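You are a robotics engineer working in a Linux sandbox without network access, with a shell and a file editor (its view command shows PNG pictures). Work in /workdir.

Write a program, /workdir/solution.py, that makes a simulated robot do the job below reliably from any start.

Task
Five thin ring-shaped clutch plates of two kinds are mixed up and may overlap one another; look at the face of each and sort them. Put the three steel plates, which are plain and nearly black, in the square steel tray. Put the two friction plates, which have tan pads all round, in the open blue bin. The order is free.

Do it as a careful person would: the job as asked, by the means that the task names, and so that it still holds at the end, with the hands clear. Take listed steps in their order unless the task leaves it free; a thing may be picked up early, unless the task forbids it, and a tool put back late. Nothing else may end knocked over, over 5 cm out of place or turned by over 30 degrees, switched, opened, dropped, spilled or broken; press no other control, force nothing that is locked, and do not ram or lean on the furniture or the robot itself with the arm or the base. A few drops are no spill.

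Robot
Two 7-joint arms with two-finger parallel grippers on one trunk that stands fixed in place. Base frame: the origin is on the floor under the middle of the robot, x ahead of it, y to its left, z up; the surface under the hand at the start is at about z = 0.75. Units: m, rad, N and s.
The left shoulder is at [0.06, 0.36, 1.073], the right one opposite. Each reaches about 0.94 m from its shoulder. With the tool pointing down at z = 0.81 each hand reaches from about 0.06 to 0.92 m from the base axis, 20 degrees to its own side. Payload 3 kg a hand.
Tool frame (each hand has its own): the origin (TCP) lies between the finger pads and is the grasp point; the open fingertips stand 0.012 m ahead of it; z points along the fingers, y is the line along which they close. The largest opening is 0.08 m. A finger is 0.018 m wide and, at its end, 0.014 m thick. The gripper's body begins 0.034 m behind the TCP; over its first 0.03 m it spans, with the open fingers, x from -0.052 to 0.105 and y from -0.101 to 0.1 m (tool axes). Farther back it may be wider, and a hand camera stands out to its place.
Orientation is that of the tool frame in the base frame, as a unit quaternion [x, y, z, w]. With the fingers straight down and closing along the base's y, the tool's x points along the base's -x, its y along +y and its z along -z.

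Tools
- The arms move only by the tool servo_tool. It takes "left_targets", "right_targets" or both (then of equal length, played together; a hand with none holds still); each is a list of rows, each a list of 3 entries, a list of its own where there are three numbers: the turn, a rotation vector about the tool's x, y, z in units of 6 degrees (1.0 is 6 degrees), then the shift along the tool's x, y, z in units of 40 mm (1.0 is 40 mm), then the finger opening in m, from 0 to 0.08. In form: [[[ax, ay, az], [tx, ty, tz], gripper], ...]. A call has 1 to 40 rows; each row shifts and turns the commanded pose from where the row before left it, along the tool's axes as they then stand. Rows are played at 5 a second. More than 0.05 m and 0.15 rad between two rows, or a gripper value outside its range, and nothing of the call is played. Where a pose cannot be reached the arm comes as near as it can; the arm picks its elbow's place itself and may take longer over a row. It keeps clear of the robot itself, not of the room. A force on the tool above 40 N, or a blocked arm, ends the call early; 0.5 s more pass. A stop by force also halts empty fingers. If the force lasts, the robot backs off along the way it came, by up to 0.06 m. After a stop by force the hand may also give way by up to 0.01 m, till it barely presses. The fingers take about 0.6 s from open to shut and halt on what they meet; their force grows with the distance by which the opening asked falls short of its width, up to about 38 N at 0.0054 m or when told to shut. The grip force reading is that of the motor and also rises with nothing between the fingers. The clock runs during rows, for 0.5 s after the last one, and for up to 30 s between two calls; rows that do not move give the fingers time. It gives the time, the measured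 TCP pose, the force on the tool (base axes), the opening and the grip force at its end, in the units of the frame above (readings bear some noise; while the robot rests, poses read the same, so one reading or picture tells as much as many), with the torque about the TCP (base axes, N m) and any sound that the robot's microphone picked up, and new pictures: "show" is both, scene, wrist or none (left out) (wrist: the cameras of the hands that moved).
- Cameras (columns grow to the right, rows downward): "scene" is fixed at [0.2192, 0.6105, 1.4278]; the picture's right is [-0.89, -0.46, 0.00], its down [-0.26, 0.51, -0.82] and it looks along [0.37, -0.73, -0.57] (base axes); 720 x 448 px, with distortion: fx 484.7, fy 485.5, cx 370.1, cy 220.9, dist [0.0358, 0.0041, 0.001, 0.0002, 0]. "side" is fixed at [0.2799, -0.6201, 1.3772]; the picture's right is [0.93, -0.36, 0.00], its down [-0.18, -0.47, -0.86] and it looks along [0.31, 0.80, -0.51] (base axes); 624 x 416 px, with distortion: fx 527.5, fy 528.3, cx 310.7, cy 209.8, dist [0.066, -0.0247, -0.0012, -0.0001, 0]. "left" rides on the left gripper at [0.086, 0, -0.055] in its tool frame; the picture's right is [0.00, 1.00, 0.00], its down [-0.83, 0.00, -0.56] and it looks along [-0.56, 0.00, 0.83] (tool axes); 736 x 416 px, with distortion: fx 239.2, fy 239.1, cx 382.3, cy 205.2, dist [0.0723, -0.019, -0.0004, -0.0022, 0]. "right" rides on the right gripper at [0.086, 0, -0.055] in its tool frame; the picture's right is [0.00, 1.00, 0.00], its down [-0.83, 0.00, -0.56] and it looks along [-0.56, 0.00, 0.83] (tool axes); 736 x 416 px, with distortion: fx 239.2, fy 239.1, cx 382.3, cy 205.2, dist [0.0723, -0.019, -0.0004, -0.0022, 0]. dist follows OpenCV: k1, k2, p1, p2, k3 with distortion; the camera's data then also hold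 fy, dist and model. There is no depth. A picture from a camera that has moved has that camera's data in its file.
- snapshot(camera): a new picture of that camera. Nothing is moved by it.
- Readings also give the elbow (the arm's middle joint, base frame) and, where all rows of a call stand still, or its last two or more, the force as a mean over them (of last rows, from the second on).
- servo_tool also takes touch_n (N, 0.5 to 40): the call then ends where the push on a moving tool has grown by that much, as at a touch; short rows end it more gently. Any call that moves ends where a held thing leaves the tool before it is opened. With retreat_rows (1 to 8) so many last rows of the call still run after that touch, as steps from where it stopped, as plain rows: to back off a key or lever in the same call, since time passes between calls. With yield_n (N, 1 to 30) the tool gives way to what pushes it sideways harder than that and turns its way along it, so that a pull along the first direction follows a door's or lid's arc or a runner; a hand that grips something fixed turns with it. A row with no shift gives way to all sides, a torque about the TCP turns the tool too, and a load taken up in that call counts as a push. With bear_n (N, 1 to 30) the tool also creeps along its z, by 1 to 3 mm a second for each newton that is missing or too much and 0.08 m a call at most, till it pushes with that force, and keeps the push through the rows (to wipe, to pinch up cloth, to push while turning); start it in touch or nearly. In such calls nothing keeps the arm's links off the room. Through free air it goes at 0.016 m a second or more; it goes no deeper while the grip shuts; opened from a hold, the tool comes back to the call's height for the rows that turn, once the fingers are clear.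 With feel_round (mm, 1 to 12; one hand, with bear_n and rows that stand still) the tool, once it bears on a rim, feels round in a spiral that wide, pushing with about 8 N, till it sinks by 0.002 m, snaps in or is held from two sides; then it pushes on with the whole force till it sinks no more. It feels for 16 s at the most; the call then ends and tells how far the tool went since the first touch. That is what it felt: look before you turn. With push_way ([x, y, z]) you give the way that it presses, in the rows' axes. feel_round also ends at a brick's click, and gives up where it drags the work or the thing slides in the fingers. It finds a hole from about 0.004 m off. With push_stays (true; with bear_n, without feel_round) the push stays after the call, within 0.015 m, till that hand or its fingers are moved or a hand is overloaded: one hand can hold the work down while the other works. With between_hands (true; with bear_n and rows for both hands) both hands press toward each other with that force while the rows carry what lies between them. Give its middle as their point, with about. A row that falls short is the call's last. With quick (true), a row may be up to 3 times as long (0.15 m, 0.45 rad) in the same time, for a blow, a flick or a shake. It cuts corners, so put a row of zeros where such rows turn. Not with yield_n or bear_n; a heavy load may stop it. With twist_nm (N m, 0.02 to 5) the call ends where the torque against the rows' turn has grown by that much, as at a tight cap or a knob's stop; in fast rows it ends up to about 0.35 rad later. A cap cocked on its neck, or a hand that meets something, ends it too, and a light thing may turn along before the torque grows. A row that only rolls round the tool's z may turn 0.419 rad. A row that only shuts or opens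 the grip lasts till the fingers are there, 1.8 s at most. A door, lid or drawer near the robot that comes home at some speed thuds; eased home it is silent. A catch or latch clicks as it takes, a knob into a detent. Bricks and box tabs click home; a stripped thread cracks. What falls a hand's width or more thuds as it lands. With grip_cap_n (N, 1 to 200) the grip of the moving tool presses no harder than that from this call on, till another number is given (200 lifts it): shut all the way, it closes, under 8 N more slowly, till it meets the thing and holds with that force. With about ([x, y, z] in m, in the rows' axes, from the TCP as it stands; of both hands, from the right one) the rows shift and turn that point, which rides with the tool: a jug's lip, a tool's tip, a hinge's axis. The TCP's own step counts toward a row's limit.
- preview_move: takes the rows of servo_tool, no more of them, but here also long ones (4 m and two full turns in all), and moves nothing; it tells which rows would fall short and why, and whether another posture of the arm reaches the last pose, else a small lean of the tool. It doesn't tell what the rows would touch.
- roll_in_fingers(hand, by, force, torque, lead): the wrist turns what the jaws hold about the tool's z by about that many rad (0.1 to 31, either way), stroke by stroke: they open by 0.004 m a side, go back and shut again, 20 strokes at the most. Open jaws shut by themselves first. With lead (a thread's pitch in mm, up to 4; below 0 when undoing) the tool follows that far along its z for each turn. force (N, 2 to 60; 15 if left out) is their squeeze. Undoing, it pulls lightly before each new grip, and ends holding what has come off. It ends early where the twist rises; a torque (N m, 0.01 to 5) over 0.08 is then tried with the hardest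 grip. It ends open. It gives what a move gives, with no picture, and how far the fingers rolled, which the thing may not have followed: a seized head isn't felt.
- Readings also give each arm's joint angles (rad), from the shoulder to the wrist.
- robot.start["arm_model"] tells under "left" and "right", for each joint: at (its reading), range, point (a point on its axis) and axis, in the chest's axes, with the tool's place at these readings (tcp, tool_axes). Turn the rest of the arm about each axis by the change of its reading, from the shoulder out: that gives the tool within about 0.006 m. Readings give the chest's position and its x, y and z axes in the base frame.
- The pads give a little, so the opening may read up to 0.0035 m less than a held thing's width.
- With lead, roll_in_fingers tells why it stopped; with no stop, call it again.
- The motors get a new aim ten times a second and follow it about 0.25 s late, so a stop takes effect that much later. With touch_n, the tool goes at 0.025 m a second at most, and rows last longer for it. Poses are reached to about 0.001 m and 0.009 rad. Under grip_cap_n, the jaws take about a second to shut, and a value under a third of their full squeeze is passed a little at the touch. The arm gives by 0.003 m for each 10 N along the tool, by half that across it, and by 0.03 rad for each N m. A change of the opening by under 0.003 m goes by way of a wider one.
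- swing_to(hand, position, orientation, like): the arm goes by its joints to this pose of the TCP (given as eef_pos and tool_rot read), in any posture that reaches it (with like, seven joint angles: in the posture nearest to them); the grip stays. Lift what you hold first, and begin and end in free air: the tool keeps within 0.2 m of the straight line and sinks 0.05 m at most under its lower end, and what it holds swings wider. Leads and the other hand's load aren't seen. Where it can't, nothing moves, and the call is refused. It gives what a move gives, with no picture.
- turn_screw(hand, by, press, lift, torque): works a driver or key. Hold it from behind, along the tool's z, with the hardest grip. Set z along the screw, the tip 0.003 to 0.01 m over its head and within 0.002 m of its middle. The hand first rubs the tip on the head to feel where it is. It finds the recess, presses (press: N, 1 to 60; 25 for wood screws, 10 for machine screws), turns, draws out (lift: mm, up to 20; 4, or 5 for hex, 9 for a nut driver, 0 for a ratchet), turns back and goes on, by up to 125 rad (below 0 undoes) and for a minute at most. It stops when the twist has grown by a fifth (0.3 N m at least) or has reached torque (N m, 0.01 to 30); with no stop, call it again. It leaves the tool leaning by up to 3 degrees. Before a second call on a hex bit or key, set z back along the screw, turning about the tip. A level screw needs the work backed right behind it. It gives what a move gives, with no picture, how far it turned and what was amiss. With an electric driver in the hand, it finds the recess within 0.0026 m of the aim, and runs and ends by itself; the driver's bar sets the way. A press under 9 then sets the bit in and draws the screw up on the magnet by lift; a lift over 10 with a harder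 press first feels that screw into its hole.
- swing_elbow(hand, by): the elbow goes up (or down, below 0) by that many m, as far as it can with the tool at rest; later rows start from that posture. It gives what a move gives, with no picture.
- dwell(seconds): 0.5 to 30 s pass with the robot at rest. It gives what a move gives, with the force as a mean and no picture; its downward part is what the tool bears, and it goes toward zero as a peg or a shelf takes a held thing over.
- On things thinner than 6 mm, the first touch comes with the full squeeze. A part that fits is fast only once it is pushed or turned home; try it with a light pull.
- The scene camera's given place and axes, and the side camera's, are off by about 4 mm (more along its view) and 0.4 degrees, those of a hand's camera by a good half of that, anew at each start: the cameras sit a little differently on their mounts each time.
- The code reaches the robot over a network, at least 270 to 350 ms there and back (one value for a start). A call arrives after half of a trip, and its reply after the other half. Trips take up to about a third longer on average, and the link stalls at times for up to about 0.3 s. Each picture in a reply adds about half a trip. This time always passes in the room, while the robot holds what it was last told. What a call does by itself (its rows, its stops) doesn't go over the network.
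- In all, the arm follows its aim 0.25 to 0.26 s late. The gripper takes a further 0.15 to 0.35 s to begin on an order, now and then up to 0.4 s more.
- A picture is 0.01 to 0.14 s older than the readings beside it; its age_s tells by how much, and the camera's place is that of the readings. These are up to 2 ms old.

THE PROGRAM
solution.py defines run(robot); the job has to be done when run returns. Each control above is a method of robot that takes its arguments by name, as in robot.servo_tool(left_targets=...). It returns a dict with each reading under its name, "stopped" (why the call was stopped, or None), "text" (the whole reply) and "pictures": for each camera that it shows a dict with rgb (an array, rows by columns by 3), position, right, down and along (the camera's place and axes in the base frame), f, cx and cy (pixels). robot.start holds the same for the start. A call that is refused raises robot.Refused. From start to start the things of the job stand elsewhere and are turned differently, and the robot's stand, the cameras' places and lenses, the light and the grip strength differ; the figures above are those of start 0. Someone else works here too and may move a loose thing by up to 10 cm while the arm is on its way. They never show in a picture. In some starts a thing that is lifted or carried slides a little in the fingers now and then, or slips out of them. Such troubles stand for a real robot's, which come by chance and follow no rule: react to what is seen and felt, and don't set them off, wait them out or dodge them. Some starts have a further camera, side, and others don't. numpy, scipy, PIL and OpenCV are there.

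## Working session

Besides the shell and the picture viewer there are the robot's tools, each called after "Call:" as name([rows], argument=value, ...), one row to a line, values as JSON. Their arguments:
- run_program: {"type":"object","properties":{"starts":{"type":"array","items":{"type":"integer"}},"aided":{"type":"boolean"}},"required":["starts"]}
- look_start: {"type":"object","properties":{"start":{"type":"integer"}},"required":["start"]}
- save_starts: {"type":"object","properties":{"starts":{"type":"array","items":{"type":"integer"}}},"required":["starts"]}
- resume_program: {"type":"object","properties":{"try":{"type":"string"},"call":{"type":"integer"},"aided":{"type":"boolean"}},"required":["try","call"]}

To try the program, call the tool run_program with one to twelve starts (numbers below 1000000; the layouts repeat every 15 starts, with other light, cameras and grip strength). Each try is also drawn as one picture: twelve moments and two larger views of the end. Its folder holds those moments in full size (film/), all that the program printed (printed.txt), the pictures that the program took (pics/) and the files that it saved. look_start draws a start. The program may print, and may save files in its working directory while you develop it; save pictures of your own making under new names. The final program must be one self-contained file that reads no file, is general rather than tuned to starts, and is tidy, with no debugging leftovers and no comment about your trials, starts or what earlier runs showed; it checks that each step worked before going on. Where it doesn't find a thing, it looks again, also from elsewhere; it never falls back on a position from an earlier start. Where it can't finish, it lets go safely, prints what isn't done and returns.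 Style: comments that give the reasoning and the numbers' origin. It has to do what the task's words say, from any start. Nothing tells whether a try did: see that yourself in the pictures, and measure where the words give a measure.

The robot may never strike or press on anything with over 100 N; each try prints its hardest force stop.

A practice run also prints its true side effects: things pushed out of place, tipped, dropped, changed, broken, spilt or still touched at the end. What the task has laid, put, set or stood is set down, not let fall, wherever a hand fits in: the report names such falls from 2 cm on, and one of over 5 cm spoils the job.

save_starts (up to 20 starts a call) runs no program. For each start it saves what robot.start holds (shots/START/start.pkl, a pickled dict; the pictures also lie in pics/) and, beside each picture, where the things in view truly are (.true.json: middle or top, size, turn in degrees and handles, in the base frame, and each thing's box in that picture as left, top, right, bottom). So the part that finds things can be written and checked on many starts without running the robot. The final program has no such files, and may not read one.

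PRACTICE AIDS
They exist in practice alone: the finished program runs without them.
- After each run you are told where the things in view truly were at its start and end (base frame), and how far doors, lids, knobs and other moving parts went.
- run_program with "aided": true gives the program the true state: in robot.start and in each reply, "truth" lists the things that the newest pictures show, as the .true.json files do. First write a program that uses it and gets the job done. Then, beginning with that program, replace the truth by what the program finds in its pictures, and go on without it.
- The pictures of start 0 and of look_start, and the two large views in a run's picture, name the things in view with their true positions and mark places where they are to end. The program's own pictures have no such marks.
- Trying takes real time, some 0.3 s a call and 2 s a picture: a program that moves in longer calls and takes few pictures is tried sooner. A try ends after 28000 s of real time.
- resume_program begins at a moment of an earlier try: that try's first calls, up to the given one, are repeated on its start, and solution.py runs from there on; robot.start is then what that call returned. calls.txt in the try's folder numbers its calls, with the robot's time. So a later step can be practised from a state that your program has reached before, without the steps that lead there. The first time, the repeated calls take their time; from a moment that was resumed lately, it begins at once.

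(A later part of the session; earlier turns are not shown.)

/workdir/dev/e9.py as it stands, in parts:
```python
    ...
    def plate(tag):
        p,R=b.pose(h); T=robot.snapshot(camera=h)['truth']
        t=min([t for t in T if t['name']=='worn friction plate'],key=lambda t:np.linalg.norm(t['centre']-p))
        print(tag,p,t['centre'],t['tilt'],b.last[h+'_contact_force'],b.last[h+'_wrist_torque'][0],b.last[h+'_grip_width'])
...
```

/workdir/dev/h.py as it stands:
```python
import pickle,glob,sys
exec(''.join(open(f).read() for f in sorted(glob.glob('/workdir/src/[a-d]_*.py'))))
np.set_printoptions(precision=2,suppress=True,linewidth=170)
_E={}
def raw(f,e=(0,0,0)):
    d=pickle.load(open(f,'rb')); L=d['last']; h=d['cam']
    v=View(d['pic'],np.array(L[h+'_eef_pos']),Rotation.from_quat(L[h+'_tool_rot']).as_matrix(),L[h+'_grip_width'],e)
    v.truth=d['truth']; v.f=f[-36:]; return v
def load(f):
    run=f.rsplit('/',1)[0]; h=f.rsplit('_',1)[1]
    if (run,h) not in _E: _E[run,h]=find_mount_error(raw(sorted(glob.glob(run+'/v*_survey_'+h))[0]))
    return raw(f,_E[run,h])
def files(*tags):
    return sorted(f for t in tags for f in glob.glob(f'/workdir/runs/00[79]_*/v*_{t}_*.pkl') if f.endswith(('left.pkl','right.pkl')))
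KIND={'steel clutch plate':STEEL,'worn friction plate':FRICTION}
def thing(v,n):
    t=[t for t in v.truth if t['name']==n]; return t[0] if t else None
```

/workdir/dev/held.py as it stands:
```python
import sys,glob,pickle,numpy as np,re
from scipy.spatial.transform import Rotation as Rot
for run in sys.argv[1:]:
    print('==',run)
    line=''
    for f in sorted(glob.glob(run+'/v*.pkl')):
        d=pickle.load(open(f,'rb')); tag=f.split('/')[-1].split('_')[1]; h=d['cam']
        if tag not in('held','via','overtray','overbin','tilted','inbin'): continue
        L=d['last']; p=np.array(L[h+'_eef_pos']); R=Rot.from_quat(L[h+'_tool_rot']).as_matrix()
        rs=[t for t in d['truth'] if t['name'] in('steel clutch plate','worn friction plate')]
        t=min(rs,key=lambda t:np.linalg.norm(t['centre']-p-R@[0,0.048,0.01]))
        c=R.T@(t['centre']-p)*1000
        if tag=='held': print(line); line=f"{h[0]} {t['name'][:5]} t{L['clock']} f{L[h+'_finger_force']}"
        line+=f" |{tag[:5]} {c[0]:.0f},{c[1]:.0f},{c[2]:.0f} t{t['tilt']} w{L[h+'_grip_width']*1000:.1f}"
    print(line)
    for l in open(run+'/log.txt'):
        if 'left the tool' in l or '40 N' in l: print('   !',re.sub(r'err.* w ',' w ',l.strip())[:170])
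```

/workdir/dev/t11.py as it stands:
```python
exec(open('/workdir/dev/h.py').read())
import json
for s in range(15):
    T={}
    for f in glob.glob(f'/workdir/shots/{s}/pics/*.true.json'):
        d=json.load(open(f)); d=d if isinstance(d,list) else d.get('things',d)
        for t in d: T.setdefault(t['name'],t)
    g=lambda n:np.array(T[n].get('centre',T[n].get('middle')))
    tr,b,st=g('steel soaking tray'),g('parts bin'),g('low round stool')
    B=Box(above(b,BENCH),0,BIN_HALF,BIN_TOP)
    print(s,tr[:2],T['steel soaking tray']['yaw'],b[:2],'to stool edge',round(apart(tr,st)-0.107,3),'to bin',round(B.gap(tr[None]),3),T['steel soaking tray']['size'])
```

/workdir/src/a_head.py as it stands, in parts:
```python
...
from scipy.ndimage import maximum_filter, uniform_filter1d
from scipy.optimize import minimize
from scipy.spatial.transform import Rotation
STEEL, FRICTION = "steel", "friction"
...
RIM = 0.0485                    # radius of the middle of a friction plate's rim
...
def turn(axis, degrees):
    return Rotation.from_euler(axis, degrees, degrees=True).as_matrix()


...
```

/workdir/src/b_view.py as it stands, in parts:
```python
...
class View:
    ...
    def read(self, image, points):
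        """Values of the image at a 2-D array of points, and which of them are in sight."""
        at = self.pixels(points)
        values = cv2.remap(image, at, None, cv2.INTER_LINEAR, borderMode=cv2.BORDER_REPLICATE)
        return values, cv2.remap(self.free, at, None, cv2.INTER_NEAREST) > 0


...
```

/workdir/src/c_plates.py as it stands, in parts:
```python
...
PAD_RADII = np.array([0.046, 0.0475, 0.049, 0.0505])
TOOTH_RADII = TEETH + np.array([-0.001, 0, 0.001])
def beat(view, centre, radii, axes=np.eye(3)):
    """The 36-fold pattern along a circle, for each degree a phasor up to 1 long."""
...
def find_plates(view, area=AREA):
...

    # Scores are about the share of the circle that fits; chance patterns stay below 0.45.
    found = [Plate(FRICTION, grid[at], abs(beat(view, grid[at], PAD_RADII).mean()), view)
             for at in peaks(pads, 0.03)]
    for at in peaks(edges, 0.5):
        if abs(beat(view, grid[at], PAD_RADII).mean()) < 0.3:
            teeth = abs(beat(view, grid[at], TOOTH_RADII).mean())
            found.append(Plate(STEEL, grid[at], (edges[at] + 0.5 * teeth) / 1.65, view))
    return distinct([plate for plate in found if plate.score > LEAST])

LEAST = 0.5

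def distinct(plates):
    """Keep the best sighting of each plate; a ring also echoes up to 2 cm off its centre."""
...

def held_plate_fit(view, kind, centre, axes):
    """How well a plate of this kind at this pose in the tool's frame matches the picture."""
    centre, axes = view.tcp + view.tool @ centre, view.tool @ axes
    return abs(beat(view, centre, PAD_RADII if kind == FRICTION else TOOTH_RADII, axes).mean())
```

```bash
cd /workdir && sed -i "s/    for l in open(run+'\/log.txt'):/    for l in (open(run+'\/log.txt') if glob.glob(run+'\/log.txt') else []):/" dev/held.py && python3 dev/held.py runs/007_start* runs/009_start* | grep -E "^r worn|!" | cut -c1-160; sed -i "s/,g('low round stool')/,g('parts bin')+[0.151,0.534,0]/" dev/t11.py; python3 dev/t11.py
```

```text
r worn  t56.3 f38.3 |held 2,49,8 t3 w10.2 |via 2,49,9 t3 w10.2 |overb 2,49,9 t3 w10.2 |tilte 2,48,8 t35 w10.1 |inbin 2,48,8 t35 w10.2
r worn  t130.4 f37.7 |held 1,48,9 t2 w10.1 |via 1,49,9 t2 w10.1 |overb 1,49,9 t1 w10.1 |tilte 1,49,9 t37 w10.1 |inbin 0,48,10 t37 w10.1
r worn  t59.4 f22.0 |held 0,48,9 t3 w10.4 |via 1,49,9 t2 w10.4 |overb 1,49,9 t2 w10.4 |tilte 1,49,8 t36 w10.4 |inbin 1,48,8 t35 w10.4
r worn  t136.2 f21.7 |held 1,49,10 t1 w10.5 |via 0,49,10 t1 w10.5 |overb 1,49,9 t1 w10.5 |tilte 0,49,10 t37 w10.5 |inbin 0,49,9 t37 w10.5
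r worn  t59.1 f19.7 |held -0,49,9 t2 w10.6 |via 0,50,8 t2 w10.5 |overb 4,48,15 t4 w9.6 |tilte 5,48,15 t41 w9.6 |inbin 5,48,15 t41 w9.6
r worn  t136.1 f19.3 |held 0,49,10 t2 w10.5 |via 1,49,10 t2 w10.5 |overb 2,48,11 t1 w10.4 |tilte 2,49,11 t37 w10.2 |inbin 3,49,10 t38 w10.3
r worn  t55.8 f28.0 |held -0,49,8 t2 w10.6 |via 0,48,9 t2 w10.6 |overb -0,49,9 t2 w10.6 |tilte -0,48,10 t36 w10.6 |inbin 0,48,10 t36 w10.6
r worn  t129.4 f27.5 |held 1,49,10 t1 w10.6 |via 1,48,11 t1 w10.6 |overb -0,48,10 t1 w10.6 |tilte 1,49,11 t37 w10.5 |inbin 1,48,10 t37 w10.5
r worn  t57.9 f24.6 |held 1,48,8 t2 w10.7 |via 0,48,9 t2 w10.6 |overb 1,49,10 t1 w10.6 |tilte 1,49,10 t37 w10.6 |inbin 2,48,12 t38 w10.4
r worn  t137.0 f23.9 |held 1,48,10 t1 w10.2 |via 2,49,11 t0 w10.4 |overb 2,48,11 t0 w10.4 |tilte 2,48,11 t38 w10.3 |inbin 2,49,10 t38 w10.3
r worn  t58.6 f36.1 |held 0,49,8 t2 w10.6 |via 0,49,9 t2 w10.6 |overb 1,49,8 t3 w10.6 |tilte -1,50,8 t35 w10.5 |inbin -0,49,8 t36 w10.6
r worn  t131.7 f36.1 |held -1,48,9 t1 w10.3 |via -1,48,9 t2 w10.3 |overb -1,49,9 t2 w10.3 |tilte -0,48,10 t37 w10.2 |inbin -1,49,9 t37 w10.2
r worn  t69.8 f27.1 |held -1,49,9 t3 w10.8 |via -0,49,8 t3 w10.8 |overb -0,49,9 t2 w10.8 |tilte -1,49,8 t40 w10.7 |inbin -1,49,8 t40 w10.8
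r worn  t160.9 f26.8 |held 0,48,9 t1 w10.6 |via -0,48,10 t1 w10.6 |overb -0,49,9 t1 w10.6 |tilte 1,49,9 t41 w10.6 |inbin -0,49,10 t41 w10.6
r worn  t67.7 f36.5 |held 1,49,9 t2 w10.5 |via -0,49,9 t2 w10.5 |overb 1,48,8 t2 w10.5 |tilte 0,50,9 t41 w10.4 |inbin -0,49,10 t41 w10.4
r worn  t157.2 f35.8 |held 2,48,10 t2 w10.1 |via 2,49,9 t2 w10.1 |overb 2,49,9 t2 w10.1 |tilte 3,48,9 t41 w10.0 |inbin 2,49,10 t41 w10.1
r worn  t71.7 f41.7 |held 1,49,9 t2 w10.0 |via 1,49,9 t2 w10.0 |overb 1,49,9 t2 w10.0 |tilte 0,48,9 t41 w10.2 |inbin 1,49,9 t41 w10.4
r worn  t164.1 f42.2 |held 2,49,10 t2 w10.2 |via 2,49,9 t2 w10.2 |overb 2,49,9 t2 w10.2 |tilte 1,49,9 t41 w10.1 |inbin 2,48,9 t41 w10.2
r worn  t70.6 f23.7 |held 1,49,8 t2 w10.6 |via 1,48,8 t2 w10.6 |overb -0,49,9 t2 w10.5 |tilte 0,49,9 t41 w10.5 |inbin 1,49,9 t41 w10.5
r worn  t162.4 f23.8 |held 2,48,9 t2 w10.2 |via 2,49,10 t2 w10.2 |overb 1,49,10 t2 w10.2 |tilte 2,49,10 t41 w10.2 |inbin 2,48,9 t41 w10.2
r worn  t66.5 f36.4 |held 1,49,9 t3 w10.4 |via 1,49,8 t3 w10.4 |overb 1,49,8 t3 w10.4 |tilte 2,48,8 t41 w10.4 |inbin 1,49,8 t41 w10.4
r worn  t153.0 f27.2 |held -4,150,-6 t2 w0.0 |via 23,190,115 t2 w0.0 |overb 11,75,149 t0 w0.0 |tilte 0,142,120 t0 w0.0 |inbin 0,100,75 t0 w0.0
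r worn  t201.3 f28.2 |held 2,128,8 t2 w0.0 |via 30,157,132 t2 w0.0 |overb 9,61,154 t0 w0.0 |tilte 0,141,120 t0 w0.0 |inbin -0,101,75 t0 w0.0
r worn  t66.9 f20.4 |held 1,49,8 t2 w10.5 |via 1,48,9 t2 w10.5 |overb 1,49,9 t2 w10.5 |tilte 1,49,9 t40 w10.5 |inbin 1,49,8 t40 w10.5
r worn  t156.9 f19.7 |held 1,49,10 t1 w10.7 |via 0,49,9 t1 w10.7 |overb 0,49,9 t1 w10.7 |tilte -0,49,10 t42 w10.7 |inbin -0,48,10 t42 w10.7
r worn  t68.3 f24.0 |held -1,49,9 t2 w10.6 |via -0,49,9 t2 w10.6 |overb -0,48,8 t2 w10.5 |tilte -2,48,11 t43 w10.2 |inbin -2,48,11 t43 w10.2
r worn  t158.3 f24.2 |held -0,49,10 t2 w10.6 |via -1,48,9 t1 w10.5 |overb -0,48,9 t1 w10.5 |tilte -1,48,10 t42 w10.5 |inbin 0,49,10 t42 w10.5
   ! go right t=85.9 to [ 0.6651 -0.1336  0.816 ] at [ 0.6657 -0.1331  0.8256]  w 0.0002 f 17.4 stop stopped in row 12 (right hand): the held thing left the too
r worn  t66.0 f31.8 |held -0,49,9 t2 w10.5 |via -0,48,9 t2 w10.5 |overb 0,49,8 t2 w10.5 |tilte -0,49,8 t41 w10.5 |inbin -0,49,9 t41 w10.5
r worn  t151.2 f23.0 |held -0,127,7 t2 w0.1 |via 27,157,131 t2 w0.1 |overb 9,63,153 t0 w0.1 |tilte -2,142,119 t0 w0.1 |inbin -1,100,76 t0 w0.1
r worn  t200.4 f24.9 |held -4,141,1 t2 w0.1 |via 24,176,125 t2 w0.1 |overb 8,68,152 t0 w0.1 |tilte -2,142,120 t0 w0.1 |inbin -1,100,76 t0 w0.1
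   ! go right t=145.6 to [0.599 0.042 0.775] at [ 0.6092 -0.0355  0.7686]  w 0.026 f 0.0 stop stopped in row 4 (right hand): the force on the tool passed its li
r worn  t71.1 f41.7 |held 1,49,9 t2 w10.2 |via 1,49,9 t2 w10.2 |overb 4,49,11 t0 w9.1 |tilte 4,48,11 t43 w9.0 |inbin 4,48,11 t43 w9.1
r worn  t67.3 f42.5 |held 2,49,8 t2 w10.3 |via 2,48,9 t2 w10.3 |overb 1,49,9 t3 w10.3 |tilte 2,49,9 t41 w10.3 |inbin 2,49,9 t41 w10.3
r worn  t155.6 f43.2 |held 1,48,10 t2 w10.2 |via 1,48,10 t2 w10.2 |overb 1,49,10 t1 w10.2 |tilte 1,49,10 t42 w10.2 |inbin 1,48,10 t42 w10.2
r worn  t68.2 f37.8 |held -1,48,8 t2 w10.4 |via -0,49,8 t2 w10.3 |overb -0,49,8 t2 w10.3 |tilte -0,50,9 t41 w10.3 |inbin 0,48,9 t41 w10.3
r worn  t157.3 f38.1 |held 3,48,9 t1 w10.5 |via 2,49,10 t1 w10.5 |overb 3,48,9 t1 w10.1 |tilte 4,48,10 t42 w9.8 |inbin 4,48,10 t42 w9.8
0 [0.66 0.17] -7.0 [ 0.67 -0.08] to stool edge 0.211 to bin 0.139 [0.17, 0.17, 0.04]
1 [0.69 0.08] -180.0 [ 0.67 -0.18] to stool edge 0.197 to bin 0.142 [0.17, 0.17, 0.04]
2 [0.72 0.17] -97.0 [ 0.67 -0.13] to stool edge 0.148 to bin 0.181 [0.17, 0.17, 0.04]
3 [0.62 0.32] 140.0 [ 0.71 -0.08] to stool edge 0.176 to bin 0.28 [0.17, 0.17, 0.04]
4 [0.72 0.2 ] 19.0 [ 0.67 -0.08] to stool edge 0.167 to bin 0.162 [0.17, 0.17, 0.04]
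5 [0.57 0.3 ] 14.0 [ 0.67 -0.08] to stool edge 0.179 to bin 0.264 [0.17, 0.17, 0.04]
6 [0.76 0.22] 96.0 [ 0.77 -0.08] to stool edge 0.17 to bin 0.187 [0.17, 0.17, 0.04]
7 [0.77 0.09] -102.0 [ 0.71 -0.18] to stool edge 0.171 to bin 0.157 [0.17, 0.17, 0.04]
8 [0.55 0.34] 69.0 [ 0.67 -0.08] to stool edge 0.18 to bin 0.299 [0.17, 0.17, 0.04]
9 [0.69 0.18] 96.0 [ 0.67 -0.13] to stool edge 0.147 to bin 0.195 [0.17, 0.17, 0.04]
10 [0.62 0.23] 42.0 [ 0.71 -0.18] to stool edge 0.165 to bin 0.297 [0.17, 0.17, 0.04]
11 [0.71 0.1 ] -169.0 [ 0.67 -0.18] to stool edge 0.165 to bin 0.164 [0.17, 0.17, 0.04]
12 [0.72 0.15] 174.0 [ 0.71 -0.13] to stool edge 0.18 to bin 0.168 [0.17, 0.17, 0.04]
13 [0.74 0.18] -168.0 [ 0.71 -0.13] to stool edge 0.145 to bin 0.197 [0.17, 0.17, 0.04]
14 [0.76 0.24] 0.0 [ 0.77 -0.08] to stool edge 0.154 to bin 0.205 [0.17, 0.17, 0.04]
```

```bash
cd /workdir && cat dev/e8.py; for d in runs/008_*; do echo $d; cat $d/printed.txt | cut -c1-200 | head -24; done
```

```text
def run(robot):
    b=B(robot); h='left'; Z=[0,0,0]
    def plate(p):
        T=robot.snapshot(camera=h)['truth']
        return min([t for t in T if t['name']=='steel clutch plate'],key=lambda t:np.linalg.norm(t['centre']-np.array(p)))
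    p,_=b.pose(h); home=np.array(plate(p)['centre']); home[0]+=0.01; c=home.copy()
    b.go(h,[p[0],p[1],0.83],DOWN,0.036)
    rng=np.random.default_rng(1)
    for rep in range(3):
      for var in ('cap12','steps55','steps55press','steps80press'):
        c=np.array(plate(c)['centre']); off=np.r_[rng.choice([-0.003,0.003],2),0]
        b.go(h,[c[0]+off[0],c[1]+off[1],0.772],DOWN,0.036,step=0.02)
        b.go(h,[c[0]+off[0],c[1]+off[1],0.755],DOWN,step=0.001,touch_n=3)
        t0=b.last['clock']
        if 'press' in var: b.rows(h,[[Z,[0,0,0.0015/0.04],0.036]],grip_cap_n=200)
        F=b.last[h+'_contact_force'][2]
        if var=='cap12': b.rows(h,[[Z,Z,0.08]],grip_cap_n=12)
        else: b.rows(h,[[Z,Z,g] for g in (0.041,0.046,0.0505,0.055)+((0.06,0.08) if '80' in var else ())],grip_cap_n=200)
        w0=b.last[h+'_grip_width']; t1=b.last['clock']; p,_=b.pose(h)
        b.go(h,[home[0],p[1],0.785],DOWN,step=0.007)
        b.go(h,[home[0],home[1]-0.08,0.785],DOWN); b.go(h,[home[0],home[1],0.785],DOWN)
        p,R=b.pose(h); t=plate(p)
        print(var,off[:2],'F',F,'dt',round(t1-t0,1),'w',w0,b.last[h+'_grip_width'],(R.T@(t['centre']-p)*1000).round(1),t['tilt'])
        b.go(h,[home[0],home[1],0.768],DOWN,step=0.01)
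        b.go(h,[home[0],home[1],0.755],DOWN,step=0.001,touch_n=3)
        b.go(h,g=0.036); b.go(h,[home[0],home[1],0.80],DOWN)
runs/008_start1
moved 1,46,8/t3/w13.0
in z0.7625 f0.0 F-0.3 0,0,12/t0/w53.4 0,0,11/t1/w53.4 -0,-0,12/t0/w53.4 -0,-0,11/t0/w53.4 -0,-0,11/t0/w53.4 0,0,11/t1/w53.4 -0,-1,11/t0/w53.4 0,0,11/t0/w53.4 -0,-1,11/t0/w53.4
press z0.7626 f21.9 F7.7 1,47,12/t0/w12.6 1,47,11/t0/w12.6 1,47,12/t0/w12.6 1,46,11/t0/w12.6 1,47,11/t0/w12.6 1,47,11/t0/w12.6 1,47,12/t0/w12.6 1,47,12/t0/w12.6 1,47,11/t0/w12.6
deep z0.7541 f21.7 F-0.3 1,46,3/t0/w12.8 1,47,3/t0/w12.8 1,46,6/t3/w12.8 1,47,5/t3/w12.8 1,47,6/t2/w12.8 0,46,6/t3/w12.8 1,46,6/t3/w12.8 1,47,6/t3/w12.8 1,47,6/t3/w12.8
in z0.7622 f0.1 F0.3 -0,0,11/t0/w53.2 -0,-0,11/t1/w53.2 -0,-0,11/t0/w53.2 0,-0,12/t0/w53.2 -0,-0,11/t0/w53.2 0,-0,12/t1/w53.2 -0,0,12/t0/w53.2 0,-0,11/t0/w53.2 0,0,12/t1/w53.2
  ! stopped in row 1 (left hand): the force on the tool passed its limit at 40 N (the readings
press z0.7623 f21.9 F0.8 -0,47,11/t0/w12.8 -0,47,11/t0/w12.8 -0,46,11/t0/w12.8 0,47,11/t0/w12.8 0,47,12/t0/w12.8 0,47,11/t0/w12.8 0,47,11/t0/w12.8 -0,47,11/t0/w12.8 0,47,11/t0/w12.8
deep z0.7534 f21.9 F-0.1 -0,47,2/t0/w12.8 -1,47,2/t0/w12.8 -1,47,2/t0/w12.8 -1,47,3/t0/w12.8 -0,47,3/t0/w12.8 -1,47,2/t0/w12.8 -0,47,2/t1/w12.8 0,47,3/t0/w12.8 -0,47,2/t1/w12.8
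runs/008_start2
moved 1,47,8/t3/w12.8
in z0.7623 f0.0 F-0.1 0,-0,11/t0/w53.3 -1,-0,11/t1/w53.3 -0,-0,11/t1/w53.3 -0,-0,11/t1/w53.3 0,-0,12/t0/w53.3 -0,0,11/t1/w53.3 1,0,11/t0/w53.3 0,-0,11/t0/w53.3 -0,-0,12/t0/w53.3
  ! stopped in row 1 (left hand): the force on the tool passed its limit at 40 N (the readings
press z0.7624 f20.3 F0.3 1,46,11/t0/w12.8 1,45,30/t0/w0.1 32,46,103/t0/w0.1 34,-30,102/t0/w0.1 30,44,98/t0/w0.1
deep z0.7533 f20.3 F-0.5 -0,47,2/t0/w12.8 1,46,2/t1/w12.8 0,46,2/t1/w12.8 -0,47,3/t1/w12.8 0,47,2/t1/w12.8 -1,47,3/t1/w12.8 0,47,2/t0/w12.8 -1,47,5/t3/w12.8 -0,46,5/t3/w12.8
in z0.7624 f0.0 F-0.4 0,1,11/t0/w52.8 -0,-0,12/t0/w52.8 0,0,11/t1/w52.8 0,-0,12/t0/w52.8 -0,-0,11/t1/w52.8 -0,-0,11/t0/w52.8 0,-0,11/t0/w52.8 -0,-0,12/t0/w52.8 0,0,12/t0/w52.8
press z0.7623 f20.0 F7.8 -1,47,11/t0/w12.9 -1,46,11/t0/w12.9 -2,47,11/t0/w12.9 -1,46,11/t0/w12.9 -1,47,11/t0/w12.9 -1,47,11/t0/w12.9 -1,46,11/t0/w12.9 -1,47,11/t0/w12.9 -1,47,11/t0/w12.9
deep z0.7541 f20.1 F0.4 0,47,3/t0/w12.7 -0,47,3/t0/w12.7 0,47,4/t1/w12.7 -0,46,3/t0/w12.7 0,46,4/t1/w12.7 -0,46,3/t0/w12.7 -1,47,4/t1/w12.7 -0,46,3/t0/w12.7 0,46,3/t0/w12.7
runs/008_start4
moved -1,47,9/t3/w12.6
in z0.7623 f0.0 F0.0 -1,0,11/t0/w53.1 -1,0,10/t0/w53.1 -1,0,11/t1/w53.1 -1,-0,11/t0/w53.1 -1,0,11/t0/w53.1 -2,0,11/t1/w53.1 -1,-0,11/t0/w53.1 -1,-0,11/t1/w53.1 -1,0,11/t0/w53.1
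  ! stopped in row 1 (left hand): the force on the tool passed its limit at 40 N (the readings
press z0.7642 f0.1 F1.1 1,46,13/t0/w0.3 0,50,32/t0/w0.1 27,54,101/t0/w0.1 32,-26,104/t0/w0.1 30,52,103/t0/w0.1
deep z0.7538 f24.3 F0.1 1,47,3/t0/w12.5 0,46,2/t0/w12.5 1,46,3/t0/w12.5 0,47,3/t1/w12.5 1,47,3/t0/w12.5 1,47,9/t7/w12.4 0,46,10/t6/w12.4 1,46,12/t10/w12.4 -0,45,16/t15/w12.5
in z0.7624 f0.0 F-0.2 1,0,11/t0/w53.0 1,-1,11/t0/w53.0 1,0,12/t0/w53.0 1,1,11/t1/w53.0 1,-0,12/t0/w53.0 1,1,12/t0/w53.0 2,-0,11/t1/w53.0 1,-0,11/t0/w53.0 1,-0,12/t1/w53.0
  ! 173.1 stopped in row 4 (left hand): the held thing left the tool; the commanded pose is now the 
press z0.7624 f24.4 F7.4 -1,47,11/t0/w12.6 -1,47,11/t1/w12.6 -1,47,11/t1/w12.6 -1,47,11/t0/w12.6 -1,47,11/t0/w12.6 -1,47,11/t1/w12.6 -1,46,12/t0/w12.6 -3,53,101/t0/w0.0 44,-88,101/t0/w0.0
lost [0.544 0.337 0.751]
```

```bash
cd /workdir && ls src runs | tr '\n' ' '; echo; for d in runs/010_start12 runs/011_start13 runs/012_start12 runs/013_start13; do echo $d; cut -c1-150 $d/printed.txt | head -13; done
```

```text
runs: 002_start0 003_start0 004_start0 005_start0 006_start0 007_start0 007_start1 007_start2 007_start3 007_start4 007_start5 008_start1 008_start2 008_start4 009_start10 009_start11 009_start12 009_start13 009_start14 009_start2 009_start4 009_start6 009_start7 009_start8 009_start9 010_start12 011_start13 012_start12 013_start13  src: a_head.py b_view.py c_plates.py d_boxes.py 
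runs/010_start12
cap12 [-0.003  0.003] F 0.6 dt 6.0 w 0.0548 0.0796 [12.4 23.4 33.4] 0
steps55 [0.003 0.003] F -0.1 dt 2.1 w 0.0526 0.0526 [ 2.7 -0.3 10.8] 0
steps55press [-0.003 -0.003] F 5.0 dt 3.6 w 0.0525 0.0525 [-2.6  0.3 10.9] 0
steps80press [0.003 0.003] F 3.9 dt 13.6 w 0.0553 0.0803 [ 2.2 -9.7 33.6] 0
cap12 [-0.003 -0.003] F 1.5 dt 2.1 w 0.0798 0.0799 [-1.2 -0.3 35.2] 0
steps55 [ 0.003 -0.003] F 0.9 dt 1.7 w 0.0522 0.0526 [ 1.6  0.3 11.6] 1
steps55press [-0.003  0.003] F 2.7 dt 3.3 w 0.0529 0.0529 [-0.6 -0.2 11.8] 0
steps80press [-0.003 -0.003] F 4.5 dt 13.6 w 0.0549 0.0549 [-2.2  0.1 11.7] 1
cap12 [0.003 0.003] F -0.3 dt 5.9 w 0.0547 0.0547 [ 2.3  0.4 11.4] 1
steps55 [-0.003 -0.003] F -0.7 dt 2.0 w 0.0526 0.0523 [-0.7  0.4 11.6] 0
steps55press [0.003 0.003] F 8.1 dt 3.7 w 0.0528 0.0528 [ 3.7  0.  11. ] 0
steps80press [0.003 0.003] F 2.1 dt 2.7 w 0.0462 0.0799 [ 2.6  4.7 34.1] 0
runs/011_start13
cap12 [-0.003  0.003] F -0.1 dt 6.0 w 0.0536 0.0536 [-1.9 -0.6 11.1] 0
steps55 [0.003 0.003] F -0.9 dt 2.1 w 0.0523 0.0523 [ 1.4 -0.4 11.7] 0
steps55press [-0.003 -0.003] F 2.2 dt 2.7 w 0.0503 0.0525 [-3.   0.7 11.5] 0
steps80press [0.003 0.003] F 2.6 dt 3.2 w 0.0506 0.0799 [-3.  15.3 34.1] 0
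cap12 [-0.003 -0.003] F 0.4 dt 5.9 w 0.0532 0.0533 [-2.4  0.3 11.6] 0
steps55 [ 0.003 -0.003] F 0.6 dt 2.0 w 0.0529 0.0529 [ 2.7  0.5 11.4] 0
steps55press [-0.003  0.003] F 2.0 dt 3.0 w 0.0522 0.0522 [-2.6  0.3 11.3] 0
steps80press [-0.003 -0.003] F 1.5 dt 13.4 w 0.0535 0.0539 [-3.4  0.8 11.7] 0
cap12 [0.003 0.003] F -0.6 dt 6.0 w 0.0538 0.0539 [ 1.7 -0.7 12.2] 0
steps55 [-0.003 -0.003] F -0.3 dt 2.0 w 0.0524 0.0524 [-1.7  0.8 11.4] 0
steps55press [0.003 0.003] F 3.8 dt 3.7 w 0.0519 0.0519 [ 1.3 -0.5 11.2] 0
steps80press [0.003 0.003] F 2.3 dt 3.0 w 0.0455 0.0801 [ 4.8 -6.8 33.7] 0
runs/012_start12
touch [ 0.7183 -0.1839  0.8297] [0.71, -0.155, 0.79] 40 [-0.5, 0.1, 0.7] 0.0 0.0102
more [ 0.7176 -0.1844  0.8294] [0.71, -0.155, 0.79] 40 [-0.6, -0.6, 3.0] 0.12 0.0102
open [ 0.7176 -0.1844  0.8282] [0.712, -0.163, 0.755] 0 [-0.2, 0.8, 0.4] 0.03 0.0204
runs/013_start13
touch [ 0.7185 -0.1847  0.8297] [0.71, -0.156, 0.791] 40 [0.5, 0.4, 0.1] -0.09 0.0106
more [ 0.7183 -0.1848  0.8288] [0.711, -0.156, 0.79] 40 [-0.4, -1.1, -0.1] 0.0 0.0106
open [ 0.7183 -0.1848  0.8289] [0.713, -0.165, 0.755] 0 [-0.5, 0.2, 0.5] 0.02 0.0199
```

```bash
cd /workdir && python3 - <<'E'
import re
s=open('src/c_plates.py').read()
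s=s.replace("if plate.score > LEAST])\n\nLEAST = 0.5\n\n","if plate.score > 0.5])\n\n\n")
i=s.index("def held_plate_fit")
s=s[:i]+'''def find_held(view, kind, centre):
    """Where a plate of this kind sits in the tool's frame, near the given centre, and its score."""
    def misfit(x):
        axes = view.tool @ turn("xy", x[2:])
        at = view.tcp + view.tool @ (centre + [x[0], 0, x[1]])
        return -abs(beat(view, at, PAD_RADII if kind == FRICTION else TOOTH_RADII, axes).mean())

    # The fingers fix its place along y; sliding further than this would have taken it out of them.
    best = differential_evolution(misfit, [(-0.008, 0.008), (-0.004, 0.01), (-12, 12), (-15, 15)],
                                  x0=np.zeros(4), maxiter=15, popsize=12, polish=False, seed=0)
    return centre + [best.x[0], 0, best.x[1]], -best.fun

'''
open('src/c_plates.py','w').write(s)
s=open('src/a_head.py').read()
s=s.replace("from scipy.optimize import minimize","from scipy.optimize import differential_evolution, minimize")
open('src/a_head.py','w').write(s)
E
cat > dev/t13.py <<'E'
exec(open('/workdir/dev/h.py').read())
import time
for tag in ('held','overbin','overtray'):
    E={}
    for f in files(tag)[::2]:
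        v=load(f); kind=STEEL if 'left' in f else FRICTION
        nom=np.array([0,0,0.011]) if kind==STEEL else np.array([0,RIM,0.009])
        ts=[t for t in v.truth if t['name'] in KIND]
        t=min(ts,key=lambda t:np.linalg.norm(t['centre']-v.tcp-v.tool@nom)); c=v.tool.T@(t['centre']-v.tcp)
        held=np.linalg.norm(c-nom)<0.01
        t0=time.time(); got,sc=find_held(v,kind,nom); dt=time.time()-t0
        other=FRICTION if kind==STEEL else STEEL
        E.setdefault((kind,held),[]).append([*(1000*(got-c))[[0,2]],sc,find_held(v,other,nom)[1],dt])
    for k in E: print(tag,k,len(E[k])); print(np.percentile(E[k],[0,10,50,100],axis=0))
E
time python3 dev/t13.py
```

```text
held ('steel', np.False_) 15
[[ -8.42 -17.8    0.17   0.14   0.14]
 [ -7.49 -13.54   0.2    0.19   0.14]
 [  1.15   1.38   0.22   0.22   0.15]
 [  9.97   6.27   0.3    0.26   0.44]]
held ('friction', np.True_) 16
[[-0.72 -3.68  0.52  0.26  0.15]
 [-0.32 -3.19  0.58  0.31  0.15]
 [ 0.26 -2.46  0.6   0.4   0.16]
 [ 1.7  -0.48  0.65  0.44  0.28]]
held ('steel', np.True_) 14
[[-1.82 -1.86  0.32  0.21  0.14]
 [-1.37 -1.32  0.39  0.25  0.14]
 [ 0.14 -0.13  0.47  0.39  0.14]
 [ 3.06  3.71  0.56  0.51  0.17]]
held ('friction', np.False_) 2
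[[-0.24 15.8   0.21  0.21  0.16]
 [ 0.46 15.97  0.21  0.21  0.16]
 [ 3.27 16.62  0.21  0.22  0.16]
 [ 6.77 17.45  0.22  0.23  0.16]]
overbin ('friction', np.True_) 16
[[-8.58 -3.33  0.46  0.3   0.15]
 [-1.06 -2.9   0.58  0.35  0.15]
 [ 0.51 -1.9   0.62  0.41  0.17]
 [ 1.39  1.2   0.66  0.47  0.23]]
overbin ('friction', np.False_) 2
[[  -8.   -146.55    0.14    0.16    0.16]
 [  -7.67 -146.28    0.14    0.16    0.16]
 [  -6.33 -145.19    0.16    0.17    0.17]
 [  -4.67 -143.82    0.19    0.18    0.17]]
overtray ('steel', np.False_) 14
[[  -6.27 -103.56    0.16    0.16    0.14]
 [  -4.57  -99.23    0.18    0.19    0.14]
 [   2.69  -19.85    0.23    0.23    0.16]
 [  15.58   10.2     0.31    0.27    0.31]]
overtray ('steel', np.True_) 15
[[-2.42 -3.27  0.32  0.21  0.14]
 [-2.11 -1.98  0.33  0.24  0.14]
 [ 0.22 -0.21  0.42  0.33  0.28]
 [ 3.04  6.19  0.52  0.45  0.31]]
real	0m42.269s
user	0m40.368s
sys	0m0.636s
```

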